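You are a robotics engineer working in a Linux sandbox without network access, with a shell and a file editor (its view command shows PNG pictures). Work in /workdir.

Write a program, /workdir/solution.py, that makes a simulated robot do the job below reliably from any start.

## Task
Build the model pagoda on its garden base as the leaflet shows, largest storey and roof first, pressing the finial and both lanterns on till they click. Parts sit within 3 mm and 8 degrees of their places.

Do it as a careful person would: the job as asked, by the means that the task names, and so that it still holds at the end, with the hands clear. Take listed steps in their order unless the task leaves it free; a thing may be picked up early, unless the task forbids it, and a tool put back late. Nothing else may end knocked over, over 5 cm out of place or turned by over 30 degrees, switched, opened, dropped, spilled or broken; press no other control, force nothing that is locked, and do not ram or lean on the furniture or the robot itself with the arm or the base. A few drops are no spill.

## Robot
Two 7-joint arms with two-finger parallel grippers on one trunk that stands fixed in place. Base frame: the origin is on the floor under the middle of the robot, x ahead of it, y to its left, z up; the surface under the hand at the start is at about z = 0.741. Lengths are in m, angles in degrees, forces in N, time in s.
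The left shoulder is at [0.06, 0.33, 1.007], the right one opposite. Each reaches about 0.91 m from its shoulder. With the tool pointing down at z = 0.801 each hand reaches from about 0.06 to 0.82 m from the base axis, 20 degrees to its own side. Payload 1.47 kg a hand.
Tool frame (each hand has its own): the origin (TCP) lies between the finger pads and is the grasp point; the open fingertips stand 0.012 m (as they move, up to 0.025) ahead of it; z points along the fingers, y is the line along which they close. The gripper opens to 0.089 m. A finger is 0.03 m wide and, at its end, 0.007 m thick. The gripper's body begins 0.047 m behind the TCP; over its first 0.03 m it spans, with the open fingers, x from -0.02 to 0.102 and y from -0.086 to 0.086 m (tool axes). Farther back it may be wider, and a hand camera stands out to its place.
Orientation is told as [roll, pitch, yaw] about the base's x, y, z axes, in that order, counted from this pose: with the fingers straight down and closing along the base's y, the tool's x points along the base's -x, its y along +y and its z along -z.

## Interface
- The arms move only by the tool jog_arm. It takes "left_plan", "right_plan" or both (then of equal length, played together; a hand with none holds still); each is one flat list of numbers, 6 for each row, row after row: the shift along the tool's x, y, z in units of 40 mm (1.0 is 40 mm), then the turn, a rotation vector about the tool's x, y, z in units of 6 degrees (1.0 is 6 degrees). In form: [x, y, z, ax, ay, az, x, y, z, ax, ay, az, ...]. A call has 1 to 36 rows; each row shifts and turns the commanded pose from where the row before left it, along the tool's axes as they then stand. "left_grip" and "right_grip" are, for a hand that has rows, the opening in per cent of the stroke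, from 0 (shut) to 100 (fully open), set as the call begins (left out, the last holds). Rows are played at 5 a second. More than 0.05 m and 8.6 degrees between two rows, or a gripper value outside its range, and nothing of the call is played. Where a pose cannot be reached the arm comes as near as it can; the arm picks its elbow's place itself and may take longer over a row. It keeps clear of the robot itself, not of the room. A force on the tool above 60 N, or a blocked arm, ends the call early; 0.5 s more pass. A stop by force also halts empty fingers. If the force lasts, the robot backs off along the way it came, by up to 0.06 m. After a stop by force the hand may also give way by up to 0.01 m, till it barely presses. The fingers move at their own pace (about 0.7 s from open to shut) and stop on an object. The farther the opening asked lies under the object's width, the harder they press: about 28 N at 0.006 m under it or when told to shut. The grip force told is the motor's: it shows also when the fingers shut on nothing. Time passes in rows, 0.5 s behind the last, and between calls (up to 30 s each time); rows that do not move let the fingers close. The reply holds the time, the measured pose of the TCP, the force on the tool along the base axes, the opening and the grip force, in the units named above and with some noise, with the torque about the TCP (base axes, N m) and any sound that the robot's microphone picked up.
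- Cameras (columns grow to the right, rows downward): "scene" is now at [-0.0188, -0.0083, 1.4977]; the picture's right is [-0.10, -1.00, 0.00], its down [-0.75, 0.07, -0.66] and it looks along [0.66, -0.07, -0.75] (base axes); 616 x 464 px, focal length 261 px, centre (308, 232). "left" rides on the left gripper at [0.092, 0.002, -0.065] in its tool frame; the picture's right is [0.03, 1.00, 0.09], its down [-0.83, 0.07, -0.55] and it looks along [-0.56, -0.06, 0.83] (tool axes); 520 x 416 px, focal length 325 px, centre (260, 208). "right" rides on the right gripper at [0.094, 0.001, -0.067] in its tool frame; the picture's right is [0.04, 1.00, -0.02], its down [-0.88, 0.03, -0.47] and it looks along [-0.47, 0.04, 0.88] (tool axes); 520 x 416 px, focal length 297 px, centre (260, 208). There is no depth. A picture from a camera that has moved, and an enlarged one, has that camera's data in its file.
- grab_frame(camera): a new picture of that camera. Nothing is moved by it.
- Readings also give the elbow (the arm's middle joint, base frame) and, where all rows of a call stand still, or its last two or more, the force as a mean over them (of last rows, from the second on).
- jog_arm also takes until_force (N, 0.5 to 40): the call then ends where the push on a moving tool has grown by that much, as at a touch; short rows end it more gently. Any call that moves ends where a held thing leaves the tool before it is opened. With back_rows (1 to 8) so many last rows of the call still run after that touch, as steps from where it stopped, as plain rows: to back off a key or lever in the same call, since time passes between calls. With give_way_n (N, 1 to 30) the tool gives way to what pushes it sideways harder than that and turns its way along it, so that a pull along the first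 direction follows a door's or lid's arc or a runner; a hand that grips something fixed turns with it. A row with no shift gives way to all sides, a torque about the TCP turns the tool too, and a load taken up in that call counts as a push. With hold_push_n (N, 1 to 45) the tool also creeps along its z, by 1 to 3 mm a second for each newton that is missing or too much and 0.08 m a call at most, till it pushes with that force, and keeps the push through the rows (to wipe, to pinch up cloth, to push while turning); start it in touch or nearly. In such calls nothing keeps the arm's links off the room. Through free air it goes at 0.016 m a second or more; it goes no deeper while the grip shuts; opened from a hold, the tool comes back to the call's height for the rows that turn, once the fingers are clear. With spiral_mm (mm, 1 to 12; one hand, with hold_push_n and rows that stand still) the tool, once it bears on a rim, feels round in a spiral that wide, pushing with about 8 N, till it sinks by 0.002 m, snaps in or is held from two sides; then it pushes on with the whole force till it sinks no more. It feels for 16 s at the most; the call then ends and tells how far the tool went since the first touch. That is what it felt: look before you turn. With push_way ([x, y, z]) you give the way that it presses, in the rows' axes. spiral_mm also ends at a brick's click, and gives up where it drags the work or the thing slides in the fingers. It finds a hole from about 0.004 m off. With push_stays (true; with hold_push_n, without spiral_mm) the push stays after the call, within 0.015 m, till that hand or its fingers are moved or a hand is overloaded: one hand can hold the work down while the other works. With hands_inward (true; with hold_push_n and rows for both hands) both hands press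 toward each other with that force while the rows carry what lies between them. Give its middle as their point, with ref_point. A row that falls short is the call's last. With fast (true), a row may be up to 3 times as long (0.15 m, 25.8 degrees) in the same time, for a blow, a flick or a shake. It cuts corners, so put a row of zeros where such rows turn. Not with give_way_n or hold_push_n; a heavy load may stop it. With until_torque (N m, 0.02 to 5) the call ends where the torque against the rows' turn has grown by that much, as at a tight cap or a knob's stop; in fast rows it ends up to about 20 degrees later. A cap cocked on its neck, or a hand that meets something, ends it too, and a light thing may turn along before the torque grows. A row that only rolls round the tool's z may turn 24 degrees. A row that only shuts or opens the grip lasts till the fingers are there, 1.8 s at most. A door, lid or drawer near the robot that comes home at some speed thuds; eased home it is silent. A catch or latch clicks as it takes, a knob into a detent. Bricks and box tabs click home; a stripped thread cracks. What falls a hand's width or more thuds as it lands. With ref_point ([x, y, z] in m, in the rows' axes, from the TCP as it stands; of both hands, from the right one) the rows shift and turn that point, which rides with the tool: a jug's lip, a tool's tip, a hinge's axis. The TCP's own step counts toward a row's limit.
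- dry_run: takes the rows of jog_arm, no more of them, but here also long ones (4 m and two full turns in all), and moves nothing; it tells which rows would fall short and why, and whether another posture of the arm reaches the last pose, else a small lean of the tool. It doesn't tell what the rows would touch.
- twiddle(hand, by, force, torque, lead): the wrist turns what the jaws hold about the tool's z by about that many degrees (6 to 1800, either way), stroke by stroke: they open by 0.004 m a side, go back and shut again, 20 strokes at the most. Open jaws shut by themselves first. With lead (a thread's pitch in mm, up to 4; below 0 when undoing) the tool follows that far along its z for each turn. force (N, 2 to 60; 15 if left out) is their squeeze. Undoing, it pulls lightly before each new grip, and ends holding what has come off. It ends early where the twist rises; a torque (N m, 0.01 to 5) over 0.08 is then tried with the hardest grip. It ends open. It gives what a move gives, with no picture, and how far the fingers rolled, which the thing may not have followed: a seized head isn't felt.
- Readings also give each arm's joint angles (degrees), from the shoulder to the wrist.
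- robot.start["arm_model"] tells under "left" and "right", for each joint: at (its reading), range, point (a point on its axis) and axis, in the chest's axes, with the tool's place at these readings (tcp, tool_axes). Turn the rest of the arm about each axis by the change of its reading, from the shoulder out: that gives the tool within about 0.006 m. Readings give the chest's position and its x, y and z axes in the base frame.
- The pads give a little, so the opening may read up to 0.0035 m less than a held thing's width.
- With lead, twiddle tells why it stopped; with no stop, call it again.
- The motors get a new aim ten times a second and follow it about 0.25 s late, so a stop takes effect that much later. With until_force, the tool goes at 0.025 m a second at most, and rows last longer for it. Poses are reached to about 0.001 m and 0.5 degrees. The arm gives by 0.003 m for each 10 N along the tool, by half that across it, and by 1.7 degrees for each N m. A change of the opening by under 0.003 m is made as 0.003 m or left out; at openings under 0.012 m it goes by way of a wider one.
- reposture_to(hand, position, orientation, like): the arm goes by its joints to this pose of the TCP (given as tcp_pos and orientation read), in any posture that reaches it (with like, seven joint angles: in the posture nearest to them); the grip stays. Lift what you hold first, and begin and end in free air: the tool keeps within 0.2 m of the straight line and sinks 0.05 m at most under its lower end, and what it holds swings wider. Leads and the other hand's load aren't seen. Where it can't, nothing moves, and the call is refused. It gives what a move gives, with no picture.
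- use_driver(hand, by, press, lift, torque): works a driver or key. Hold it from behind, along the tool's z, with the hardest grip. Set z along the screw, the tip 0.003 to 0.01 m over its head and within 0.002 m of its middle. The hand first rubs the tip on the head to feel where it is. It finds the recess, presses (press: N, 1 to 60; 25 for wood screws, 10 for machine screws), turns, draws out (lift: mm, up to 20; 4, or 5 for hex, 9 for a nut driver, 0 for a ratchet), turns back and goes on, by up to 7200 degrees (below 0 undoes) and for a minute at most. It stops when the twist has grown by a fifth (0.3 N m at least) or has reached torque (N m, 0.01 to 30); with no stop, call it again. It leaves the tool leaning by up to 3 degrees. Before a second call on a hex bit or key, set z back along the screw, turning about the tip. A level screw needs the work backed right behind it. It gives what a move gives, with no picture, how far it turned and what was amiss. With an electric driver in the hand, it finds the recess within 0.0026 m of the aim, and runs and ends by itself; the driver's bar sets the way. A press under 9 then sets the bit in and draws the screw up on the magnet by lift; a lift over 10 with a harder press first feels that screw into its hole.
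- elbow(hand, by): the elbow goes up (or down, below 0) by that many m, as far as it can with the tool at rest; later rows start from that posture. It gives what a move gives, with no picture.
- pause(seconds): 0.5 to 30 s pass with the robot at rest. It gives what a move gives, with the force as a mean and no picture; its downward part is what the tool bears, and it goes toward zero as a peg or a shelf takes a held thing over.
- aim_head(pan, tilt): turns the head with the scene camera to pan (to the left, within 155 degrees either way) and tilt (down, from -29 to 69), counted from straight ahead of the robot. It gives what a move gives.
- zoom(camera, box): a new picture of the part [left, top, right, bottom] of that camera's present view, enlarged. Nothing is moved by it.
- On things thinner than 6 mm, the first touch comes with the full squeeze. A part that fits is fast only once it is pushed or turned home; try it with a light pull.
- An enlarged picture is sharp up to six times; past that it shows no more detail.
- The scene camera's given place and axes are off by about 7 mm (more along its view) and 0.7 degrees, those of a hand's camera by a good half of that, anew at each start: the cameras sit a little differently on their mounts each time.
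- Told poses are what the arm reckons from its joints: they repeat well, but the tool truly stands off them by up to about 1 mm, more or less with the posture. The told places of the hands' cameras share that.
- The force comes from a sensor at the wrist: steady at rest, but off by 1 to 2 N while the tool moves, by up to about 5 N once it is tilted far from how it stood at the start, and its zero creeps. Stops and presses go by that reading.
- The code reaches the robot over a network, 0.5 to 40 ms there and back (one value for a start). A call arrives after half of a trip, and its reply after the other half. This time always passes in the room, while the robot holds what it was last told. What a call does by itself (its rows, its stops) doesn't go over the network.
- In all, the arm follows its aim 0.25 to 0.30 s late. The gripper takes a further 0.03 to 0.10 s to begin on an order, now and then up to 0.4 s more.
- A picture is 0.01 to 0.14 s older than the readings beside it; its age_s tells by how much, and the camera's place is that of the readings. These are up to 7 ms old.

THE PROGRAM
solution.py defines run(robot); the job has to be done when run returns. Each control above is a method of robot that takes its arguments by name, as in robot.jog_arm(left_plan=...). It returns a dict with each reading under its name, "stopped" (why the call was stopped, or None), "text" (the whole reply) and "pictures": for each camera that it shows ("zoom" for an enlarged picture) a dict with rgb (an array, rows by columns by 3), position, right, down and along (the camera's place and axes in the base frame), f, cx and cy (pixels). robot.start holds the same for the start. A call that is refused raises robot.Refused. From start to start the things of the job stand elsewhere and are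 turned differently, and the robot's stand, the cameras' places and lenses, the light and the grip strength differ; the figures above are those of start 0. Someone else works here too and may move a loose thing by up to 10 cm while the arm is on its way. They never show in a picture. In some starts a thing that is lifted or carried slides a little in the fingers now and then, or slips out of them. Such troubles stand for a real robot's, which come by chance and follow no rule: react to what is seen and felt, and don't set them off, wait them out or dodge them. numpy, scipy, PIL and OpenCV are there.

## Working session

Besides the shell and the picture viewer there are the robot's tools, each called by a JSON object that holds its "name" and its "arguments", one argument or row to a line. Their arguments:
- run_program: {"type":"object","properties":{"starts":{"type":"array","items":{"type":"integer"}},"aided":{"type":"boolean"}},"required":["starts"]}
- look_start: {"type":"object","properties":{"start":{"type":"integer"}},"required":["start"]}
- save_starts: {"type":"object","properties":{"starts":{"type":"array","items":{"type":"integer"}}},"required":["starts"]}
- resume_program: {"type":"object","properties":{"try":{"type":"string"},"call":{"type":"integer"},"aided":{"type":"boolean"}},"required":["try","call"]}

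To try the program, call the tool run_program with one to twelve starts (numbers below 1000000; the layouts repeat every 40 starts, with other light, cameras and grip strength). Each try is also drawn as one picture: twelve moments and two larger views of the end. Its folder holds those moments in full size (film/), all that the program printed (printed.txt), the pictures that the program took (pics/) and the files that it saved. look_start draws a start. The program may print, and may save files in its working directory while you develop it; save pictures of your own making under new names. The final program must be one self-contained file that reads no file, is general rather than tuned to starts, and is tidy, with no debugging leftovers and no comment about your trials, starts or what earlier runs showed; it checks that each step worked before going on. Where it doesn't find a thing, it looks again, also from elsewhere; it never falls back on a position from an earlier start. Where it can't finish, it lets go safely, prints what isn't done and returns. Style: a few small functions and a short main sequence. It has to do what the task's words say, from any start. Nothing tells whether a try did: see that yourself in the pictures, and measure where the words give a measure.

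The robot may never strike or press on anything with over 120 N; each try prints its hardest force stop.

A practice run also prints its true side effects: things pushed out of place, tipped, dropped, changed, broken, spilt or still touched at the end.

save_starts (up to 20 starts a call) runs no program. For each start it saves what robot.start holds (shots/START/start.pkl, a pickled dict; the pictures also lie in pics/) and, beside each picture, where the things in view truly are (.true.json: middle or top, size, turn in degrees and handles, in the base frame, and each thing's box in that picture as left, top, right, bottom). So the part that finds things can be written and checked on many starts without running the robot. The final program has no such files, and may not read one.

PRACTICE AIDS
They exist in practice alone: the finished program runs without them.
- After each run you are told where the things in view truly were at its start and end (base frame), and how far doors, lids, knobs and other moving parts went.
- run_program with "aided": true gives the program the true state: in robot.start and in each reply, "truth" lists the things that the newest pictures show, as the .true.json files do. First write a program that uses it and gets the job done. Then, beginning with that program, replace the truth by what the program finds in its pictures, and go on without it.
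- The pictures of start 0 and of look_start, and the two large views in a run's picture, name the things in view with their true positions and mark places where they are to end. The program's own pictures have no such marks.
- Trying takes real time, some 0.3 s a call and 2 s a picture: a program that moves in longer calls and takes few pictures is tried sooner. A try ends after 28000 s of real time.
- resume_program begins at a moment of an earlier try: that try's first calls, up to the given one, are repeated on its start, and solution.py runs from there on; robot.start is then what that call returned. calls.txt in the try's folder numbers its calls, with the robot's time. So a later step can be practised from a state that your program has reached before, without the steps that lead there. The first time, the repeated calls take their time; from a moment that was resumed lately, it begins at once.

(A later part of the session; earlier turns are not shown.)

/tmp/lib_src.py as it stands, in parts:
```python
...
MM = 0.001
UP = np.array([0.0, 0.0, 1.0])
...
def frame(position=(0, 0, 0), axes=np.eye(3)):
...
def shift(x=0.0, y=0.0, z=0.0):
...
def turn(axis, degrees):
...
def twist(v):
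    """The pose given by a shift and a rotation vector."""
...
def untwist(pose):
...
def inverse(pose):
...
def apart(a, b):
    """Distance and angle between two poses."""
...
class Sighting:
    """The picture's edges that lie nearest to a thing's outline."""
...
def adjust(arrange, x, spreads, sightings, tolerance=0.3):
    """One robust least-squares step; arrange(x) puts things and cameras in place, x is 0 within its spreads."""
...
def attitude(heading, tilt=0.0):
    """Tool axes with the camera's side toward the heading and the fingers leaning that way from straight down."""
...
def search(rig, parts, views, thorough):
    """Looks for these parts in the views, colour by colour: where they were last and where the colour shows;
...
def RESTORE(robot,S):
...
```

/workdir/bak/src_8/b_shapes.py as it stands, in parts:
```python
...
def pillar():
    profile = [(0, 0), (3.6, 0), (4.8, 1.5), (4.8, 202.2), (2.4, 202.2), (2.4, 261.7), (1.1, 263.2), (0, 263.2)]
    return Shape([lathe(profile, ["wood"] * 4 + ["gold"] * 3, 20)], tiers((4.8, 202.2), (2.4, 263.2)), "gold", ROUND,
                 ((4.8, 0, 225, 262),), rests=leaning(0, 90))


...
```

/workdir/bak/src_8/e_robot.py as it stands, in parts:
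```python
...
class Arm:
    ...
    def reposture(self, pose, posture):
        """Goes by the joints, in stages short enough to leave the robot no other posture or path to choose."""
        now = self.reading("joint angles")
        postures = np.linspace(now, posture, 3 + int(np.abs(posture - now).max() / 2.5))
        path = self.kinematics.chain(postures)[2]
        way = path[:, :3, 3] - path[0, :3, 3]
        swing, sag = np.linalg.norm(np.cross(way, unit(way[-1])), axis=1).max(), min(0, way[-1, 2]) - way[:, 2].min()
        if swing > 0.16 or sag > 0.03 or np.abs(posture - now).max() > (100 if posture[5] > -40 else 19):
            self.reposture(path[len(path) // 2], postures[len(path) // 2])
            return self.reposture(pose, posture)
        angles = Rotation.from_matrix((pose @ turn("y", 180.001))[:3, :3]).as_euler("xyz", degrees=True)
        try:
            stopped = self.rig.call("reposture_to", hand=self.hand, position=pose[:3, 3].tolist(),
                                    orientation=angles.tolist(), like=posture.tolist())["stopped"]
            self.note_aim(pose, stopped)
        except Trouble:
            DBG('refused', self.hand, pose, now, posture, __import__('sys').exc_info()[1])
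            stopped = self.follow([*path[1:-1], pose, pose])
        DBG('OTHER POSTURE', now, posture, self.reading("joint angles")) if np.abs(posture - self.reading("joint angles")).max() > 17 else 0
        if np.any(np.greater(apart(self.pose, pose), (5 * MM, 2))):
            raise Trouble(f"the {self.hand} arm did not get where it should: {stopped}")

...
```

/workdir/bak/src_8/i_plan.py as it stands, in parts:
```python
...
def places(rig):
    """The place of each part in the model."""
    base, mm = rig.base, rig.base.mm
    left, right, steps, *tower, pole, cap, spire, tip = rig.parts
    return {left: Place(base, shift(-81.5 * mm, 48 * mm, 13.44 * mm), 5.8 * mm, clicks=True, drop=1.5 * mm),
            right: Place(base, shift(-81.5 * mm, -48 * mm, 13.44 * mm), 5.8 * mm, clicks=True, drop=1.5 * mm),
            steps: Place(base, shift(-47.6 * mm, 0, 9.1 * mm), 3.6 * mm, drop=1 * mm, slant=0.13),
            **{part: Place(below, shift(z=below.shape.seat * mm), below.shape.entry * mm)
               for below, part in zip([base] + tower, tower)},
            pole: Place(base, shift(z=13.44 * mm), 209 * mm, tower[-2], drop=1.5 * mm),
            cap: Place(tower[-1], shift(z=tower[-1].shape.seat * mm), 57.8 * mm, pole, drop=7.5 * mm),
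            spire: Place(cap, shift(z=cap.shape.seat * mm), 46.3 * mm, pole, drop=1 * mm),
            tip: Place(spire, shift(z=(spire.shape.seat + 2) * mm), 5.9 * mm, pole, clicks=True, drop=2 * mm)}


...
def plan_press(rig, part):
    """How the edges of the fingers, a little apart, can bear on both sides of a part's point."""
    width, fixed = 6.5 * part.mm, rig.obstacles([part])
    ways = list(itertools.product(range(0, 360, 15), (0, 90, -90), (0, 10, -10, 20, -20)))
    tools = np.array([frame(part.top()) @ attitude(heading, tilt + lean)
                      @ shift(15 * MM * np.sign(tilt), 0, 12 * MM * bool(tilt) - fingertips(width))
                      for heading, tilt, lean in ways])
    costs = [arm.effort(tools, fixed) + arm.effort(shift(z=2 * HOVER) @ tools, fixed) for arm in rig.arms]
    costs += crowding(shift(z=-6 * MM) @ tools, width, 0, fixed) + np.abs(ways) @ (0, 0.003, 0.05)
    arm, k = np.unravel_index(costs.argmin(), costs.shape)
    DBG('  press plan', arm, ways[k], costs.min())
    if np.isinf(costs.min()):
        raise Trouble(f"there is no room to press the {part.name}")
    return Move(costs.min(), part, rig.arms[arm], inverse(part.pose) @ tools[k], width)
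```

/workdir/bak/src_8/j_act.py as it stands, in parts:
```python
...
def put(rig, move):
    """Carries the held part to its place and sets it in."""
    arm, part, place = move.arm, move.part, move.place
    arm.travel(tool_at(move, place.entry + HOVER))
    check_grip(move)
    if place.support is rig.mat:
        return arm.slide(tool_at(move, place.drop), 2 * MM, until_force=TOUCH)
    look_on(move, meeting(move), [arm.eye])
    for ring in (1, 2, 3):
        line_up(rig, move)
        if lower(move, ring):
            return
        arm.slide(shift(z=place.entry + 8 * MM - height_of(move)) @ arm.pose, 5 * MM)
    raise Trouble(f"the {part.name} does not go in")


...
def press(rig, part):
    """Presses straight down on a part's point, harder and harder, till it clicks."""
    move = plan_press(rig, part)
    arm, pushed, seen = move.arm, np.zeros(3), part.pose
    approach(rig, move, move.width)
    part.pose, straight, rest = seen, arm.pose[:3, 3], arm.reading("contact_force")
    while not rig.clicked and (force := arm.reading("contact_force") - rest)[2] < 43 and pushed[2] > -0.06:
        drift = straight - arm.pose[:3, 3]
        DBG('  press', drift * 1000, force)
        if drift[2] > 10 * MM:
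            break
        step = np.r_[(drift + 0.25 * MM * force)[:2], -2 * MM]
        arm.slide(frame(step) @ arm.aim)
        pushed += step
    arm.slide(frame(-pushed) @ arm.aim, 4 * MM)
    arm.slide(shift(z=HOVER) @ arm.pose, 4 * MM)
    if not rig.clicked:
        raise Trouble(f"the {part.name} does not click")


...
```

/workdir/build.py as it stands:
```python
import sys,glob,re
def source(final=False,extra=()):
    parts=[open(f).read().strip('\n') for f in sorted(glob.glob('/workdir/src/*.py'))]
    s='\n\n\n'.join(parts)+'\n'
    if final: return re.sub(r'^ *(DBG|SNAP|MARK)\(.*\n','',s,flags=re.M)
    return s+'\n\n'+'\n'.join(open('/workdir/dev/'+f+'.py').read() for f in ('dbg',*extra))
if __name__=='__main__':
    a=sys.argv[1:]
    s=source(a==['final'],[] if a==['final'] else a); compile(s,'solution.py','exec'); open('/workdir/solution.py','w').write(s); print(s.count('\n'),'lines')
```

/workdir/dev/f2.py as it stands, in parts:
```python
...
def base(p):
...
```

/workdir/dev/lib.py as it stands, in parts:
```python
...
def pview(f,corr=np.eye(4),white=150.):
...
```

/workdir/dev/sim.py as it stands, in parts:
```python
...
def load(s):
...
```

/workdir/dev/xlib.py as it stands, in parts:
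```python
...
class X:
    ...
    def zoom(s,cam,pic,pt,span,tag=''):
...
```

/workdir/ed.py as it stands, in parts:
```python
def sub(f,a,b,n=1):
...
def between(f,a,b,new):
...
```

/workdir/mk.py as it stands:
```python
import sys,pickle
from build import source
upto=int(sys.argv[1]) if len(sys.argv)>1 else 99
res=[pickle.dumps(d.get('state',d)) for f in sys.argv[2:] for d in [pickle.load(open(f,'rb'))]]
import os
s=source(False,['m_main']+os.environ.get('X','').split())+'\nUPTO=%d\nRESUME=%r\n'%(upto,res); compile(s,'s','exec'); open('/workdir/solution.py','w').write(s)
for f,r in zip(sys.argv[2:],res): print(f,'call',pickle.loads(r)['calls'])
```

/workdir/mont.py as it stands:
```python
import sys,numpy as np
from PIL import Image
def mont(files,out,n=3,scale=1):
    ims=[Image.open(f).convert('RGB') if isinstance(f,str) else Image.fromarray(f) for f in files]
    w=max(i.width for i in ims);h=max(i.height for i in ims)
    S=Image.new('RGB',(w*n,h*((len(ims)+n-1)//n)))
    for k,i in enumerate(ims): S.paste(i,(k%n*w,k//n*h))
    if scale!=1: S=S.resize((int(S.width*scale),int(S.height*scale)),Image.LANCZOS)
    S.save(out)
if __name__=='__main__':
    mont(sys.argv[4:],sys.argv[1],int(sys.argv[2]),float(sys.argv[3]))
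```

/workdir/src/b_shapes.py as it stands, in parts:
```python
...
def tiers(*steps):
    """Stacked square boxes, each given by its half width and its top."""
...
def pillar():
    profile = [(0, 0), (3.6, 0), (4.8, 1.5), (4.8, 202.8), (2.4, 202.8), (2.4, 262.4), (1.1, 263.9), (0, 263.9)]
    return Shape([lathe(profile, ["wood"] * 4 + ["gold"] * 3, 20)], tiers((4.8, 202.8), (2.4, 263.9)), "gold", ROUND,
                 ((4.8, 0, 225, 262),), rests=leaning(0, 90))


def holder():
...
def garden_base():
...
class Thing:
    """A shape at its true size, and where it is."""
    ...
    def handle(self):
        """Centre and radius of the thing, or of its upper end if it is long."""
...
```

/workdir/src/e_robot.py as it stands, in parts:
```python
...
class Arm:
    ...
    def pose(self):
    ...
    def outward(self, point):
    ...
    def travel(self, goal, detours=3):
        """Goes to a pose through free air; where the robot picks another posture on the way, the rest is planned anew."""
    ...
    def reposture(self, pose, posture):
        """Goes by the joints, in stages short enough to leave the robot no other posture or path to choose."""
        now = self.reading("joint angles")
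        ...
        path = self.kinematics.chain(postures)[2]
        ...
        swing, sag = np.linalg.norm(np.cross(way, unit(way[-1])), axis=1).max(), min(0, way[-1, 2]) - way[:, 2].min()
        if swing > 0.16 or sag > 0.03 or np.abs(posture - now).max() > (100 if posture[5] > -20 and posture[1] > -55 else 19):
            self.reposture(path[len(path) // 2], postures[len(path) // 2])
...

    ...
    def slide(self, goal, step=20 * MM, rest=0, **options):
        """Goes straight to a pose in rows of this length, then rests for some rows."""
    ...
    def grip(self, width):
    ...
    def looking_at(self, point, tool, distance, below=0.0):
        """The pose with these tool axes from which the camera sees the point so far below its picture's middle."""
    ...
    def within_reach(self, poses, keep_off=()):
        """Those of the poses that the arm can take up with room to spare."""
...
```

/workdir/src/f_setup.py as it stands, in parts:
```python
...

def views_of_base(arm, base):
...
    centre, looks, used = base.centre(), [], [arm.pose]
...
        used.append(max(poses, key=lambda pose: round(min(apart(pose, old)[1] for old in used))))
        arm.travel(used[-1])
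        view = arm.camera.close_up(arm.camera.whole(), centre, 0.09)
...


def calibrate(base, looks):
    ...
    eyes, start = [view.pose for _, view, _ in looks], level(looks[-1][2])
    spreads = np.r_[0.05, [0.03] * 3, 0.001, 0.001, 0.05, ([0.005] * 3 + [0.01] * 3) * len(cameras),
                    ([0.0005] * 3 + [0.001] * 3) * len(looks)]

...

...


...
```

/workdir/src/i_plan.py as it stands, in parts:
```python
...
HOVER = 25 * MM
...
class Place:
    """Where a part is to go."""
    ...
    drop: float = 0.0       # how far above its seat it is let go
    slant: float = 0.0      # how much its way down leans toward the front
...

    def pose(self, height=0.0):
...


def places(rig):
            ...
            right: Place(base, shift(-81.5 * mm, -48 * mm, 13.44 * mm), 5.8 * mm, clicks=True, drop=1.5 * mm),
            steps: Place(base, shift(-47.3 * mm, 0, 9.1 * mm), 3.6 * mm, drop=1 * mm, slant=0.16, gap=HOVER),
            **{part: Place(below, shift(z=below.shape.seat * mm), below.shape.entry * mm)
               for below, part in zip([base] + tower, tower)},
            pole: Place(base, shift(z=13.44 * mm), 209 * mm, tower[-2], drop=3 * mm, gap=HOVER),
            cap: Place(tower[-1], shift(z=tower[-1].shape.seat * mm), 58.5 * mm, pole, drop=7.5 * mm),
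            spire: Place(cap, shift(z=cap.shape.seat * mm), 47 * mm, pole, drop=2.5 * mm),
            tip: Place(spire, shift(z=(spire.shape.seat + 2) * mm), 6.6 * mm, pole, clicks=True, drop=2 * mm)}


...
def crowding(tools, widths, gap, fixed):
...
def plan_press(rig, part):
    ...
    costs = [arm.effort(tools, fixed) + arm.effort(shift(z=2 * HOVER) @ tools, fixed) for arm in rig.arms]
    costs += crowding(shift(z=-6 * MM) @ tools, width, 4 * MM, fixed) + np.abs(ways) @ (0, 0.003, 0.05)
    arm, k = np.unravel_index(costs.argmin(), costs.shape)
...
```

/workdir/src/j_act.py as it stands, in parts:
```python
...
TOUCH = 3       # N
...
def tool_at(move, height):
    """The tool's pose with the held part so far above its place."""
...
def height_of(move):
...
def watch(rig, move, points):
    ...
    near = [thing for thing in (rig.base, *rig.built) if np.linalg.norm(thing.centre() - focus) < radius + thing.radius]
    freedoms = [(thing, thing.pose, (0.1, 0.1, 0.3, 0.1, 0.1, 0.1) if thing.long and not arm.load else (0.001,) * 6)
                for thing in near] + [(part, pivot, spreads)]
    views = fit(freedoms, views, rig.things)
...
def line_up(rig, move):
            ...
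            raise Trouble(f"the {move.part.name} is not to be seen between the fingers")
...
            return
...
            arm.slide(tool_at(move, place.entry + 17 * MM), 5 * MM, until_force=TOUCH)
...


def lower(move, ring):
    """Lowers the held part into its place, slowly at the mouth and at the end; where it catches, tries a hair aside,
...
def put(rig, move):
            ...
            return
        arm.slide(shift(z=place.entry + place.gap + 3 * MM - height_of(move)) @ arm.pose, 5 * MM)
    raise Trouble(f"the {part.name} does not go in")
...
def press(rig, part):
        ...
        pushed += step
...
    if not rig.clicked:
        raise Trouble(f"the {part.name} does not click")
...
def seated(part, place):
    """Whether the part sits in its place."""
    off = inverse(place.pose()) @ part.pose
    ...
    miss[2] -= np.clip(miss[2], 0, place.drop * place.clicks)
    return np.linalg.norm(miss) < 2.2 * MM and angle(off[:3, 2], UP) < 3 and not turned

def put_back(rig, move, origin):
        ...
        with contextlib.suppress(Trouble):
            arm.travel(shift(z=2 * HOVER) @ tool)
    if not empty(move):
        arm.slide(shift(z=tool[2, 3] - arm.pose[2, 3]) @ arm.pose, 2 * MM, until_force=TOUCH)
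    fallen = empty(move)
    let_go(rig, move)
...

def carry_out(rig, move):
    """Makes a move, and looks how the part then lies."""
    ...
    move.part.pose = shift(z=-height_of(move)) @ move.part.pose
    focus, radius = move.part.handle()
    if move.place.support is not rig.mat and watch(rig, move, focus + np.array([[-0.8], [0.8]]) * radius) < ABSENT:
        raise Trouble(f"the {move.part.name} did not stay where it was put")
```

```bash
cd /workdir && cat > /tmp/e1.py <<'E'
from ed import *
sub('src/e_robot.py','(100 if posture[5] > -40 else 19)','(100 if posture[5] > -20 and posture[1] > -55 else 19)')
sub('src/b_shapes.py','''(4.8, 202.2), (2.4, 202.2), (2.4, 261.7), (1.1, 263.2), (0, 263.2)]''','''(4.8, 202.8), (2.4, 202.8), (2.4, 262.4), (1.1, 263.9), (0, 263.9)]''')
sub('src/b_shapes.py','tiers((4.8, 202.2), (2.4, 263.2))','tiers((4.8, 202.8), (2.4, 263.9))')
between('src/f_setup.py','def views_of_base','        arm.travel(used[-1])','''def views_of_base(arm, base):
    """Close-ups of the base from six unlike attitudes, far and near, each with the pose at which it shows the base."""
    centre, looks, used = base.centre(), [], [arm.pose]
    tools = [attitude(arm.outward(centre) + heading, tilt) @ turn("z", roll)
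             for heading in (0, -40, 40) for tilt in (0, 20, 40, 60) for roll in (0, -40, 40, -80, 80)]
    near, far = (arm.within_reach([arm.looking_at(centre, tool, distance) for distance in distances for tool in tools])
                 for distances in ((0.21, 0.25, 0.29), (0.48, 0.44, 0.4)))
    while near and far and len(looks) < 6 and len(used) < 10:
        poses = far if len(used) in (1, 6) else near
        used.append(max(poses, key=lambda pose: round(min(apart(pose, old)[1] for old in used))))
''')
sub('src/i_plan.py','''    slant: float = 0.0      # how much its way down leans toward the front
''','''    slant: float = 0.0      # how much its way down leans toward the front
    gap: float = 5 * MM     # how far above the entry it is lined up, so as to be well seen
''')
sub('src/i_plan.py','''shift(-47.6 * mm, 0, 9.1 * mm), 3.6 * mm, drop=1 * mm, slant=0.13)''','''shift(-47.3 * mm, 0, 9.1 * mm), 3.6 * mm, drop=1 * mm, slant=0.16, gap=HOVER)''')
sub('src/i_plan.py','''209 * mm, tower[-2], drop=1.5 * mm)''','''209 * mm, tower[-2], drop=3 * mm, gap=HOVER)''')
sub('src/i_plan.py','''57.8 * mm, pole, drop=7.5 * mm''','''58.5 * mm, pole, drop=7.5 * mm''')
sub('src/i_plan.py','''46.3 * mm, pole, drop=1 * mm''','''47 * mm, pole, drop=2.5 * mm''')
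sub('src/i_plan.py','''(spire.shape.seat + 2) * mm), 5.9 * mm, pole''','''(spire.shape.seat + 2) * mm), 6.6 * mm, pole''')
between('src/j_act.py','        if np.all(np.less(apart(arm.aim @ arm.hold','def lower','''        if np.all(np.less(apart(arm.aim @ arm.hold, place.pose(place.entry + place.gap)), (1.5 * MM, 1.5))):
            return
        if place.gap < HOVER:
            arm.slide(tool_at(move, place.entry + 17 * MM), 5 * MM, until_force=TOUCH)
        arm.slide(tool_at(move, place.entry + place.gap), 3 * MM, until_force=TOUCH)


''')
sub('src/j_act.py','''shift(z=place.entry + 8 * MM - height_of(move))''','''shift(z=place.entry + place.gap + 3 * MM - height_of(move))''')
sub('src/j_act.py','''    arm.slide(frame(-pushed) @ arm.aim, 4 * MM)
''','''    arm.slide(frame(arm.pose[:3, 3] - straight - pushed + UP * MM) @ arm.aim, 4 * MM)
    arm.grip(move.width + 8 * MM)
''')
sub('src/j_act.py','''    arm.slide(shift(z=HOVER) @ arm.pose, 4 * MM)
    if not rig.clicked''','''    arm.slide(shift(z=1.2 * HOVER) @ arm.pose, 4 * MM)
    if not rig.clicked''')
sub('src/i_plan.py','crowding(shift(z=-6 * MM) @ tools, width, 0, fixed)','crowding(shift(z=-6 * MM) @ tools, width, 4 * MM, fixed)')
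E
cat ed.py; PYTHONPATH=. python3 /tmp/e1.py && sed -n '/^def views_of_base/,/^def calibrate/p' src/f_setup.py && sed -n '/^def line_up/,/^def lower/p' src/j_act.py; grep -h "press plan" runs/036*/dbg.txt | cut -c6- | sort -k7 -n | tail -14
```

```text
def sub(f,a,b,n=1):
    p='/workdir/src/'+f+'.py' if '/' not in f else f
    s=open(p).read(); assert s.count(a)>=1,('missing',a[:70]); assert n==0 or s.count(a)==n,('many',s.count(a),a[:70]); open(p,'w').write(s.replace(a,b))
def between(f,a,b,new):
    p='/workdir/src/'+f+'.py' if '/' not in f else f
    s=open(p).read(); i=s.index(a); j=s.index(b,i+1) if b else len(s); open(p,'w').write(s[:i]+new+s[j:])
def views_of_base(arm, base):
    """Close-ups of the base from six unlike attitudes, far and near, each with the pose at which it shows the base."""
    centre, looks, used = base.centre(), [], [arm.pose]
    tools = [attitude(arm.outward(centre) + heading, tilt) @ turn("z", roll)
             for heading in (0, -40, 40) for tilt in (0, 20, 40, 60) for roll in (0, -40, 40, -80, 80)]
    near, far = (arm.within_reach([arm.looking_at(centre, tool, distance) for distance in distances for tool in tools])
                 for distances in ((0.21, 0.25, 0.29), (0.48, 0.44, 0.4)))
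    while near and far and len(looks) < 6 and len(used) < 10:
        poses = far if len(used) in (1, 6) else near
        used.append(max(poses, key=lambda pose: round(min(apart(pose, old)[1] for old in used))))
        arm.travel(used[-1])
        view = arm.camera.close_up(arm.camera.whole(), centre, 0.09)
        score, pose = spot_base(base, view, 0.04, (-2, 0, 2))
        DBG('base', arm.hand, used[-1], arm.reading("joint angles"), score, pose)
        if score > 0.25:
            base = base.at(pose)
            balance(arm.camera, view, base)
            looks.append((arm.camera, view, pose))
    if len(looks) < 4:
        raise Trouble(f"the {arm.hand} camera does not see the garden base well")
    return looks


def calibrate(base, looks):
def line_up(rig, move):
    """Brings the held part just over the mouth of its place, by sight."""
    arm, place = move.arm, move.place
    for _ in range(4):
        check_grip(move)
        if watch(rig, move, meeting(move)) < ABSENT:
            raise Trouble(f"the {move.part.name} is not to be seen between the fingers")
        if np.all(np.less(apart(arm.aim @ arm.hold, place.pose(place.entry + place.gap)), (1.5 * MM, 1.5))):
            return
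        if place.gap < HOVER:
            arm.slide(tool_at(move, place.entry + 17 * MM), 5 * MM, until_force=TOUCH)
        arm.slide(tool_at(move, place.entry + place.gap), 3 * MM, until_force=TOUCH)


def lower(move, ring):
  press plan 0 [330 0 0] 0.006
  press plan 1 [15 0 0] 0.007
  press plan 1 [15 0 0] 0.008
  press plan 1 [30 0 0] 0.014
  press plan 1 [30 0 0] 0.041
  press plan 0 [330 0 0] 0.092
  press plan 1 [30 0 0] 0.142
  press plan 0 [330 90 0] 0.295
  press plan 0 [330 90 0] 0.304
  press plan 0 [330 90 0] 0.307
  press plan 1 [15 90 0] 0.309
  press plan 0 [330 90 0] 0.315
  press plan 0 [315 90 0] 0.317
  press plan 1 [30 90 0] 0.330
```

```bash
cd /workdir && cat > /tmp/e2.py <<'E'
from ed import *
sub('i_plan','drop=3 * mm, gap=HOVER','drop=2 * mm, gap=HOVER')
sub('j_act','''    freedoms = [(thing, thing.pose, (0.1, 0.1, 0.3, 0.1, 0.1, 0.1) if thing.long and not arm.load else (0.001,) * 6)
''','''    pin_in_sight = not arm.load or height_of(move) > place.entry + 15 * MM
    freedoms = [(thing, thing.pose, (0.1, 0.1, 0.3, 0.1, 0.1, 0.1) if thing.long and pin_in_sight else (0.001,) * 6)
''')
sub('j_act','''    return np.linalg.norm(miss) < 2.2 * MM and''','''    return np.linalg.norm(miss) < (5 if part.long else 2.2) * MM and''')
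sub('j_act','''    """Whether the part sits in its place."""''','''    """Whether the part sits in its place; the pillar would stand far higher if its foot had missed the socket."""''')
sub('j_act','''            arm.travel(shift(z=2 * HOVER) @ tool)
''','''            arm.travel(shift(z=2 * HOVER) @ tool)
            if part.long:
                lower(replace(move, place=Place(rig.holder, inverse(rig.holder.pose) @ origin, HOVER, drop=HOVER / 2)), 3)
''')
sub('j_act','''def carry_out(rig, move):''','''def straighten_tower(rig):
    """Notes that the pillar has drawn the storeys and roofs into line over the plinth."""
    for part in rig.built:
        if part.shape.seat:
            part.pose = frame((rig.base.pose - part.pose)[:3, 3] * (1, 1, 0)) @ part.pose


def carry_out(rig, move):''')
sub('j_act','''    focus, radius = move.part.handle()
    if move.place.support is not rig.mat and''','''    if move.part.long:
        move.part.pose = move.place.pose()
        straighten_tower(rig)
    focus, radius = move.part.handle()
    if move.place.support is not rig.mat and''')
E
PYTHONPATH=. python3 /tmp/e2.py && python3 mk.py 0 && cat src/i_rescue.py | grep -n "long"
```

```text
67:    others = [other for other in rig.loose() if other is not part and not other.long]
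78:def gains_along(rig, part, way):
116:    """The best shove along any of a few unlike ways that promise a part more room."""
118:    for way, gains in sorted(((way, gains_along(rig, part, way)) for way in ways), key=lambda one: -one[1].max(initial=0)):
```

{"name": "run_program", "arguments": {
  "starts": [33,20,34,35,22,37],
  "aided": true
}}

```text
start 33: the program ran to its end; ended at 193 s after 126 calls; force stops 0; side effects: none; picture: runs/037_start33/film.png
truly, at the start (base frame, m): pagoda storey middle [0.543, -0.163, 0.775], turned 114.0 degrees; pagoda roof middle [0.616, 0.294, 0.766], turned 106.0 degrees; pagoda storey middle [0.553, -0.337, 0.771], turned 111.0 degrees; pagoda roof middle [0.493, 0.346, 0.766], turned 7.0 degrees; pagoda storey middle [0.52, -0.084, 0.771], turned 68.0 degrees; pagoda roof middle [0.639, 0.18, 0.766], turned -172.0 degrees; pagoda storey middle [0.554, -0.249, 0.771], turned 3.0 degrees; pagoda roof middle [0.507, 0.226, 0.766], turned -54.0 degrees; pagoda storey middle [0.618, -0.093, 0.771], turned -155.0 degrees; pagoda roof middle [0.629, 0.436, 0.766], turned -16.0 degrees; heart pillar middle [0.705, -0.323, 0.884], turned -150.0 degrees; spire block middle [0.6, -0.163, 0.761], turned -171.0 degrees; ringed spire middle [0.719, -0.181, 0.774], turned -103.0 degrees; stone stair middle [0.64, -0.338, 0.762], turned 10.0 degrees; spire finial middle [0.717, -0.286, 0.762], turned -78.0 degrees; stone lantern middle [0.673, -0.157, 0.774], turned -49.0 degrees
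truly, at the end (base frame, m): pagoda roof middle [0.616, 0.294, 0.766], turned 106.0 degrees; pagoda storey middle [0.553, -0.337, 0.771], turned 111.0 degrees; pagoda roof middle [0.493, 0.346, 0.766], turned 7.0 degrees; pagoda roof middle [0.639, 0.18, 0.766], turned -172.0 degrees; pagoda roof middle [0.507, 0.226, 0.766], turned -54.0 degrees; pagoda roof middle [0.629, 0.436, 0.766], turned -16.0 degrees; wind-up radio crank middle [0.6, 0.571, 0.847], turned to -0.0 degrees (shut 0.0, open 360.0); wind-up radio mode switch middle [0.564, 0.577, 0.779], slid to 0.0 (shut 0.0, open 0.016); bunch of keys middle [0.454, 0.625, 0.752], turned 33.0 degrees; wind-up radio middle [0.595, 0.604, 0.791], turned -81.0 degrees
truly, parts that move: wind-up radio crank turns from 0 (shut) to 360 (open) degrees: -0 at the start, -0 to -0 on the way, -0 at the end; wind-up radio mode switch slides from 0 (shut) to 16 (open) mm: 0 at the start, 0 to 0 on the way, 0 at the end

start 20: the program ran to its end; ended at 204 s after 132 calls; force stops 0; side effects: none; picture: runs/037_start20/film.png
truly, at the start (base frame, m): pagoda storey middle [0.469, -0.456, 0.764], turned 45.0 degrees; pagoda roof middle [0.486, 0.218, 0.755], turned 84.0 degrees; pagoda storey middle [0.459, -0.322, 0.761], turned -173.0 degrees; pagoda roof middle [0.482, 0.107, 0.755], turned 175.0 degrees; pagoda storey middle [0.456, -0.236, 0.761], turned -152.0 degrees; pagoda roof middle [0.593, 0.141, 0.755], turned 176.0 degrees; pagoda storey middle [0.448, -0.38, 0.761], turned -84.0 degrees; pagoda roof middle [0.593, 0.023, 0.755], turned 79.0 degrees; pagoda storey middle [0.565, -0.216, 0.761], turned -47.0 degrees; pagoda roof middle [0.645, 0.303, 0.755], turned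 163.0 degrees; heart pillar middle [0.606, -0.489, 0.874], turned 40.0 degrees; spire block middle [0.526, -0.311, 0.751], turned -2.0 degrees; ringed spire middle [0.671, -0.094, 0.756], turned 70.0 degrees; stone stair middle [0.617, -0.558, 0.744], turned -80.0 degrees; spire finial middle [0.523, -0.411, 0.757], turned 105.0 degrees; stone lantern middle [0.616, -0.308, 0.763], turned 2.0 degrees
truly, at the end (base frame, m): pagoda storey middle [0.469, -0.456, 0.764], turned 45.0 degrees; pagoda roof middle [0.486, 0.218, 0.755], turned 84.0 degrees; pagoda storey middle [0.459, -0.322, 0.761], turned -173.0 degrees; pagoda roof middle [0.482, 0.107, 0.755], turned 175.0 degrees; pagoda storey middle [0.456, -0.236, 0.761], turned -152.0 degrees; pagoda roof middle [0.593, 0.141, 0.755], turned 176.0 degrees; pagoda storey middle [0.448, -0.38, 0.761], turned -84.0 degrees; pagoda roof middle [0.593, 0.023, 0.755], turned 79.0 degrees; pagoda roof middle [0.645, 0.303, 0.755], turned 163.0 degrees; ringed spire middle [0.594, -0.369, 0.764], turned 64.0 degrees; wind-up radio crank middle [0.624, 0.433, 0.836], turned to -0.0 degrees (shut 0.0, open 360.0); bunch of keys middle [0.478, 0.455, 0.741], turned 26.0 degrees; wind-up radio mode switch middle [0.588, 0.44, 0.768], slid to 0.0 (shut 0.0, open 0.016); wind-up radio middle [0.62, 0.466, 0.78], turned -84.0 degrees
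truly, parts that move: wind-up radio crank turns from 0 (shut) to 360 (open) degrees: -0 at the start, -0 to -0 on the way, -0 at the end; wind-up radio mode switch slides from 0 (shut) to 16 (open) mm: 0 at the start, 0 to 0 on the way, 0 at the end

start 34: the program ran to its end; ended at 235 s after 155 calls; force stops 0; side effects: none; picture: runs/037_start34/film.png
truly, at the start (base frame, m): pagoda storey middle [0.605, -0.109, 0.769], turned 36.0 degrees; pagoda roof middle [0.544, 0.431, 0.759], turned 97.0 degrees; pagoda storey middle [0.603, -0.265, 0.765], turned -24.0 degrees; pagoda roof middle [0.678, 0.256, 0.759], turned 88.0 degrees; pagoda storey middle [0.576, -0.024, 0.765], turned 0.0 degrees; pagoda roof middle [0.663, 0.384, 0.759], turned 155.0 degrees; pagoda storey middle [0.589, -0.183, 0.765], turned -136.0 degrees; pagoda roof middle [0.557, 0.314, 0.759], turned 94.0 degrees; pagoda storey middle [0.676, -0.014, 0.765], turned -115.0 degrees; pagoda roof middle [0.67, 0.497, 0.759], turned 154.0 degrees; heart pillar middle [0.761, -0.273, 0.883], turned -128.0 degrees; spire block middle [0.683, -0.077, 0.755], turned -121.0 degrees; ringed spire middle [0.769, 0.15, 0.761], turned -80.0 degrees; stone stair middle [0.601, -0.317, 0.756], turned 176.0 degrees; spire finial middle [0.721, -0.228, 0.756], turned 56.0 degrees; stone lantern middle [0.729, -0.086, 0.768], turned 101.0 degrees
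truly, at the end (base frame, m): ringed spire middle [0.571, 0.227, 0.769], turned -83.0 degrees

start 35: the program ran to its end; ended at 187 s after 117 calls; force stops 0; side effects: none; picture: runs/037_start35/film.png
truly, at the start (base frame, m): pagoda storey middle [0.547, -0.186, 0.757], turned 81.0 degrees; pagoda roof middle [0.718, 0.243, 0.748], turned 85.0 degrees; pagoda storey middle [0.544, -0.338, 0.753], turned -33.0 degrees; pagoda roof middle [0.608, 0.324, 0.748], turned 84.0 degrees; pagoda storey middle [0.544, -0.113, 0.753], turned 92.0 degrees; pagoda roof middle [0.719, 0.132, 0.748], turned -7.0 degrees; pagoda storey middle [0.557, -0.283, 0.753], turned -131.0 degrees; pagoda roof middle [0.759, 0.387, 0.748], turned 38.0 degrees; pagoda storey middle [0.623, -0.104, 0.753], turned 98.0 degrees; pagoda roof middle [0.588, 0.193, 0.748], turned -83.0 degrees; heart pillar middle [0.684, -0.382, 0.866], turned -73.0 degrees; spire block middle [0.619, -0.186, 0.744], turned -167.0 degrees; ringed spire middle [0.675, -0.441, 0.749], turned 67.0 degrees; stone stair middle [0.716, -0.164, 0.744], turned 78.0 degrees; spire finial middle [0.697, -0.354, 0.744], turned 97.0 degrees; stone lantern middle [0.69, -0.197, 0.756], turned -178.0 degrees
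truly, at the end (base frame, m): pagoda roof middle [0.718, 0.243, 0.748], turned 85.0 degrees; pagoda storey middle [0.544, -0.338, 0.753], turned -33.0 degrees; pagoda roof middle [0.608, 0.324, 0.748], turned 84.0 degrees; pagoda roof middle [0.719, 0.132, 0.748], turned -7.0 degrees; pagoda roof middle [0.759, 0.387, 0.748], turned 38.0 degrees; pagoda roof middle [0.588, 0.193, 0.748], turned -83.0 degrees; folded glasses middle [0.556, -0.544, 0.751], turned 30.0 degrees

start 22: the program ran to its end; ended at 387 s after 253 calls; force stops 0; side effects: none; picture: runs/037_start22/film.png
truly, at the start (base frame, m): pagoda storey middle [0.529, -0.184, 0.762], turned -141.0 degrees; pagoda roof middle [0.509, 0.363, 0.752], turned 99.0 degrees; pagoda storey middle [0.541, -0.354, 0.758], turned 43.0 degrees; pagoda roof middle [0.635, 0.297, 0.752], turned -170.0 degrees; pagoda storey middle [0.537, -0.101, 0.758], turned -40.0 degrees; pagoda roof middle [0.649, 0.177, 0.752], turned 72.0 degrees; pagoda storey middle [0.543, -0.278, 0.758], turned 95.0 degrees; pagoda roof middle [0.506, 0.222, 0.752], turned -4.0 degrees; pagoda storey middle [0.613, -0.099, 0.758], turned 108.0 degrees; pagoda roof middle [0.614, 0.445, 0.752], turned -114.0 degrees; heart pillar middle [0.69, -0.4, 0.878], turned 80.0 degrees; spire block middle [0.613, -0.194, 0.748], turned 21.0 degrees; stone stair middle [0.687, -0.246, 0.749], turned -151.0 degrees; spire finial middle [0.685, -0.425, 0.741], turned -143.0 degrees; stone lantern middle [0.697, -0.205, 0.761], turned -116.0 degrees; stone lantern middle [0.662, -0.293, 0.751], turned -31.0 degrees
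truly, at the end (base frame, m): pagoda roof middle [0.509, 0.363, 0.752], turned 99.0 degrees; pagoda roof middle [0.635, 0.297, 0.752], turned -170.0 degrees; pagoda roof middle [0.649, 0.177, 0.752], turned 72.0 degrees; pagoda storey middle [0.543, -0.278, 0.758], turned 95.0 degrees; pagoda roof middle [0.506, 0.222, 0.752], turned -4.0 degrees; pagoda roof middle [0.614, 0.445, 0.752], turned -114.0 degrees; ringed spire middle [0.727, -0.395, 0.762], turned -15.0 degrees; spire finial middle [0.685, -0.425, 0.741], turned -143.0 degrees; stone lantern middle [0.662, -0.293, 0.751], turned -31.0 degrees; wind-up radio crank middle [0.634, 0.582, 0.833], turned to -0.0 degrees (shut 0.0, open 360.0)
truly, parts that move: spares drawer slides from 0 (shut) to 95 (open) mm: 0 at the start, 0 to 0 on the way, 0 at the end; cells drawer slides from 0 (shut) to 95 (open) mm: 0 at the start, 0 to 0 on the way, 0 at the end; coins drawer slides from 0 (shut) to 95 (open) mm: 0 at the start, 0 to 0 on the way, 0 at the end; fuses drawer slides from 0 (shut) to 95 (open) mm: 0 at the start, 0 to 0 on the way, 0 at the end; wind-up radio crank turns from 0 (shut) to 360 (open) degrees: -0 at the start, -0 to -0 on the way, -0 at the end

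start 37: the program ran to its end; ended at 186 s after 118 calls; force stops 0; side effects: none; picture: runs/037_start37/film.png
truly, at the start (base frame, m): pagoda storey middle [0.536, -0.424, 0.761], turned -5.0 degrees; pagoda roof middle [0.696, 0.214, 0.751], turned -102.0 degrees; pagoda storey middle [0.533, -0.28, 0.757], turned 117.0 degrees; pagoda roof middle [0.584, 0.278, 0.751], turned 89.0 degrees; pagoda storey middle [0.539, -0.184, 0.757], turned -43.0 degrees; pagoda roof middle [0.561, 0.138, 0.751], turned -91.0 degrees; pagoda storey middle [0.516, -0.345, 0.757], turned -91.0 degrees; pagoda roof middle [0.698, 0.09, 0.751], turned 77.0 degrees; pagoda storey middle [0.669, -0.198, 0.757], turned 97.0 degrees; pagoda roof middle [0.723, 0.329, 0.751], turned 11.0 degrees; heart pillar middle [0.688, -0.463, 0.878], turned -163.0 degrees; spire block middle [0.636, -0.249, 0.747], turned -111.0 degrees; ringed spire middle [0.644, -0.381, 0.761], turned 110.0 degrees; stone stair middle [0.721, -0.339, 0.748], turned 161.0 degrees; stone lantern middle [0.713, -0.298, 0.75], turned -120.0 degrees; stone lantern middle [0.679, -0.406, 0.75], turned 101.0 degrees
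truly, at the end (base frame, m): pagoda storey middle [0.536, -0.424, 0.761], turned -5.0 degrees; pagoda roof middle [0.696, 0.214, 0.751], turned -102.0 degrees; pagoda roof middle [0.584, 0.278, 0.751], turned 89.0 degrees; pagoda roof middle [0.561, 0.138, 0.751], turned -91.0 degrees; pagoda roof middle [0.698, 0.09, 0.751], turned 77.0 degrees; pagoda roof middle [0.723, 0.329, 0.751], turned 11.0 degrees; wind-up radio crank middle [0.703, 0.485, 0.832], turned to -0.0 degrees (shut 0.0, open 360.0)
truly, parts that move: wind-up radio crank turns from 0 (shut) to 360 (open) degrees: -0 at the start, -0 to -0 on the way, -0 at the end
```

```bash
cd /workdir; python3 - <<'E'
import re,glob
true={33:256,20:259,34:268,35:255,22:273,37:274}
for s,L in true.items():
    t=open(f'runs/037_start{s}/dbg.txt').read()
    m=re.search(r'calib ([\d.]+).*',t); print(s,m.group(1),round(L/264,3),m.group(0)[11:330])
E
grep "base \(left\|right\)" runs/037_start33/dbg.txt | cut -c1-200;  python3 lg.py 037_start22 | grep "boxed\|move\|TROUB\|nudge " | cut -c1-150
```

```text
33 0.965 0.97  <628.4 48.2 755.3 y6.3 t0.0> [-1.09 -0.18 -6.11 0.89 -3.28 -3.02 2.68 -2.31 -11.37 -4.82 -7.60 -4.23 3.86 3.28 -5.96 4.06 -5.20 -7.41] [0.32 0.42 0.26 0.55 0.53 0.11] [0.84 0.88 0.86 0.88 0.88 0.86 0.89 0.85 0.83 0.85 0.86 0.82 0.88] [0.20 0.21 0.27 0.26 0.27 0.17 0.26 0.34 0.24 0.51 0.44 0.32 0.48]
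20 0.975 0.981  <579.4 -108.3 744.9 y-1.4 t0.0> [1.06 -0.28 -4.51 4.16 2.91 -1.13 2.77 0.08 -9.29 3.12 5.87 5.40 0.79 -4.70 -5.67 2.71 -0.54 -3.03] [0.29 0.30 0.26 0.58 0.57 0.23] [0.84 0.86 0.83 0.82 0.85 0.86 0.87 0.88 0.87 0.88 0.84 0.86 0.86] [0.18 0.24 0.33 0.31 0.29 0.26 0.23 0.27 0.26 0.19 0.26 0.24 0.28]
34 1.018 1.015  <683.7 115.9 749.3 y5.7 t0.0> [-0.26 -2.39 4.97 -3.03 1.73 7.79 3.29 4.62 -0.91 1.97 6.15 -7.75 -2.02 2.72 1.78 -0.97 6.91 2.24] [1.30 1.08 0.30 1.43 1.37 0.26] [0.85 0.85 0.82 0.82 0.85 0.85 0.86 0.85 0.82 0.84 0.86 0.85 0.84] [0.18 0.16 0.38 0.33 0.33 0.24 0.22 0.23 0.27 0.30 0.37 0.24 0.23]
35 0.967 0.966  <681.6 -4.9 738.0 y-4.8 t0.0> [-1.09 0.07 1.98 -9.04 -0.41 -2.42 0.15 1.68 -2.28 1.36 -0.32 1.47 0.66 1.26 7.33 -3.28 -8.70 -5.72] [0.47 0.30 0.19 0.49 0.42 0.15] [0.85 0.85 0.83 0.83 0.86 0.85 0.85 0.86 0.84 0.84 0.86 0.82 0.85] [0.20 0.36 0.44 0.29 0.34 0.37 0.35 0.29 0.28 0.28 0.39 0.31 0.40]
22 1.032 1.034  <633.5 26.8 741.8 y3.3 t0.0> [-1.45 2.05 -8.80 -3.88 -6.68 -3.44 -4.74 -0.65 -8.99 4.10 -2.74 -3.90 0.27 0.84 3.80 4.05 0.62 -0.38] [0.54 0.37 0.42 0.40 0.53 0.17] [0.86 0.87 0.86 0.86 0.89 0.86 0.87 0.86 0.84 0.85 0.87 0.83 0.86] [0.16 0.18 0.29 0.20 0.16 0.24 0.32 0.31 0.29 0.32 0.31 0.24 0.37]
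37 1.034 1.038  <669.5 -59.0 741.7 y-2.8 t0.0> [-1.16 -0.61 -4.72 -4.18 -8.34 0.99 -0.85 -2.02 -1.52 3.46 -9.95 1.24 -0.36 3.10 -4.86 -1.51 0.41 1.50] [0.58 0.86 0.31 0.81 0.78 0.20] [0.88 0.89 0.84 0.89 0.89 0.87 0.88 0.87 0.87 0.85 0.86 0.87 0.88] [0.15 0.19 0.28 0.29 0.27 0.17 0.25 0.20 0.21 0.22 0.24 0.17 0.24]
  25 base left <395.7 152.1 1062.1 y-149.8 t140.0> [24.10 -39.90 -9.10 147.50 32.80 50.10 -148.30] 0.536 <647.0 42.5 732.3 y6.0 t0.4>
  38 base left <562.0 56.6 871.6 y93.1 t160.0> [38.50 17.50 -7.00 116.20 -21.20 34.00 141.10] 0.606 <635.0 37.9 739.4 y6.4 t0.4>
  51 base left <600.7 98.8 868.7 y-67.5 t140.0> [3.90 19.50 14.20 118.30 60.30 29.50 -101.70] 0.428 <629.9 46.9 735.4 y6.0 t0.5>
  66 base left <491.2 -17.3 907.5 y-46.8 t120.0> [56.90 13.90 -2.30 124.80 -84.20 53.00 90.60] 0.540 <639.0 58.3 737.3 y5.7 t0.3>
  83 base left <512.7 153.6 891.8 y31.7 t120.0> [15.70 13.30 -1.80 159.60 -15.10 -53.30 42.70] 0.599 <635.4 35.3 737.7 y6.1 t0.5>
  94 base left <476.0 -65.6 1107.3 y-108.1 t160.0> [40.70 3.50 5.30 96.30 -7.60 61.20 -59.00] 0.574 <639.4 59.7 730.2 y6.1 t0.3>
 108 base right <416.5 -93.4 1064.2 y156.2 t140.0> [30.80 -28.90 -8.30 139.90 36.70 47.80 -151.40] 0.504 <641.7 55.4 737.0 y5.8 t0.5>
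 124 base right <561.2 27.5 871.3 y-86.7 t160.0> [46.10 25.10 -8.10 105.30 -18.30 37.00 138.70] 0.456 <636.3 53.7 743.4 y6.2 t0.7>
 138 base right <607.8 -22.2 865.3 y73.9 t140.0> [7.50 26.70 18.10 109.80 53.20 28.60 -96.20] 0.516 <626.9 53.6 741.7 y5.8 t0.1>
 149 base right <482.3 81.0 905.1 y53.1 t120.0> [63.50 19.20 -5.30 117.90 -83.60 50.60 88.00] 0.472 <638.7 44.6 739.6 y5.8 t0.3>
 164 base right <521.1 -81.1 886.6 y-25.3 t120.0> [20.90 18.30 2.00 152.30 -11.90 -50.60 41.30] 0.612 <635.4 60.5 744.3 y5.9 t0.3>
 176 base right <470.2 127.9 1109.0 y114.5 t160.0> [48.60 12.00 1.60 85.30 -6.50 63.60 -62.00] 0.469 <637.5 41.1 732.2 y5.9 t0.4>
```

```bash
cd /workdir/dev && ls ../runs/037_start33/pics | head -12 | tr '\n' ' '; cat ../runs/037_start33/pics/$(ls ../runs/037_start33/pics | grep 'zoom.json' | sed -n 2p) | tr -d ' \n'; grep -o '"f": *[0-9.]*' ../runs/037_start33/pics/000_*[et].json
```

```text
000_left.json 000_left.png 000_right.json 000_right.png 000_scene.json 000_scene.png 010_scene.json 010_scene.png 011_zoom.json 011_zoom.png 016_left.json 016_left.png {"position":[0.3064,0.1472,1.117],"right":[-0.4558,0.6646,-0.5922],"down":[0.6196,0.7145,0.3249],"along":[0.6391,-0.2188,-0.7374],"f":1006.8,"cx":261.5,"cy":211.0,"age_s":0.03}../runs/037_start33/pics/000_left.json:"f": 338.8
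../runs/037_start33/pics/000_right.json:"f": 345.4
../runs/037_start33/pics/000_scene.json:"f": 278.9
```

```bash
cd /workdir/dev && cat > c1.py <<'E'
from lib import *
true={33:256,20:259,34:268,35:255,22:273,37:274}
def calib(base,looks,sf,sv,ss=0.05,s0=0,sh=0.005):
    eyes,start=[v.pose for _,v in looks],base.pose
    spreads=np.r_[ss,[0.03]*3,0.001,0.001,0.05,[sh]*3+[0.01]*3,([0.004]*3+[0.01]*3)*2,[sf]*3,([sv]*3+[0.001]*3)*len(looks)]
    fs=[v.f for _,v in looks]
    def arrange(x):
        base.pose=start@twist(x[1:7])
        for (c,v),eye,f,o in zip(looks,eyes,fs,x[28:].reshape(-1,6)):
            v.pose=eye@twist(x[7+6*c:])@twist(o); v.f=f*(1+x[25+c])
            v.pose[:3,3]=base.pose[:3,3]+(v.pose[:3,3]-base.pose[:3,3])/(1+s0+x[0])
    x=X0.copy(); x[0]-=s0; arrange(x)
    for reach in (1.5,1,.7,.5,.5):
        S=[Sighting(v,base,(),reach*MM) for _,v in looks]; x=adjust(arrange,x,spreads,S)
    for (_,v),e,f in zip(looks,eyes,fs): v.pose=e; v.f=f
    base.pose=start
    return x,s0
for s,L in true.items():
    run=f'../runs/037_start{s}'; S=pickle.load(open(run+'/state_first.pkl','rb')); rig=RESTORE(None,S)
    Z=sorted(glob.glob(run+'/pics/*zoom.png'))[:13]
    looks=[(c,pview(f)) for c,f in zip([0]+[1]*6+[2]*6,Z)]
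    base=Thing('b',garden_base(),1.0,rig.base.pose)
    X0=np.r_[S['scale']-1,np.zeros(6),*[untwist(c[0]) for c in S['cams']],np.zeros(3+78)]
    out=[]
    for a in [(1e-6,.0005),(1e-6,.001),(1e-6,.0015),(.02,.0005)]:
        x,_=calib(base,looks,*a); out.append(100*((1+x[0])/(L/264)-1))
    print(s,np.round(out,2),'f',np.round(100*x[25:28],2),'dz',np.round(x[[9,15,21]]*1000,1))
E
timeout 570 python3 c1.py
```

```text
33 [-0.57 -0.77 -0.95 -0.69] f [-0.63  0.19  0.32] dz [ -0.5 -11.3  -6.3]
20 [-0.61 -0.76 -0.9  -0.43] f [-0.67  0.   -0.22] dz [-0.6 -9.7 -5.5]
34 [0.28 0.34 0.41 0.13] f [ 0.75 -0.    0.19] dz [ 0.5 -0.4  1.7]
35 [ 0.08  0.16  0.23 -0.08] f [0.37 0.05 0.14] dz [ 0.2 -2.   7.3]
22 [-0.23 -0.4  -0.57 -0.35] f [-0.93  0.19  0.37] dz [-0.6 -9.2  3.1]
37 [-0.39 -0.52 -0.63 -0.29] f [-0.63 -0.04  0.01] dz [-0.5 -1.6 -5.1]
```

```bash
cd /workdir/dev && sed -i 's/\[sh\]\*3+\[0.01\]\*3,(\[0.004\]\*3+\[0.01\]\*3)\*2/[.004,.004,.012]+[0.01]*3,([.004,.004,.012]+[0.01]*3)*2/; s/\[(1e-6,.0005),(1e-6,.001),(1e-6,.0015),(.02,.0005)\]/[(1e-6,.0003),(1e-6,.0005)]/' c1.py && timeout 570 python3 c1.py
```

```text
33 [-0.29 -0.3 ] f [-0.  0.  0.] dz [-10.  -12.2  -6.7]
20 [-0.4  -0.42] f [-0.  0. -0.] dz [-6.6 -9.8 -6.2]
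34 [0.18 0.2 ] f [ 0. -0.  0.] dz [ 7.  -0.7  2.1]
35 [-0.05 -0.05] f [ 0.  0. -0.] dz [ 3.6 -2.   7.6]
22 [-0.03 -0.06] f [-0.  0.  0.] dz [-12.   -9.5   3.3]
37 [-0.24 -0.27] f [-0. -0.  0.] dz [-6.8 -1.9 -5.2]
```

```bash
cd /workdir && PYTHONPATH=. python3 - <<'E'
from ed import *
sub('f_setup','([0.005] * 3 + [0.01] * 3) * len(cameras)','([0.004, 0.004, 0.012] + [0.01] * 3) * len(cameras)')
E
python3 mk.py && rm -rf bak/src_9 && cp -r src bak/src_9; df -h /workdir | tail -1; du -sh runs
```

```text
/dev/vda        252G   11G   71G  13% /
8.4G	runs
```

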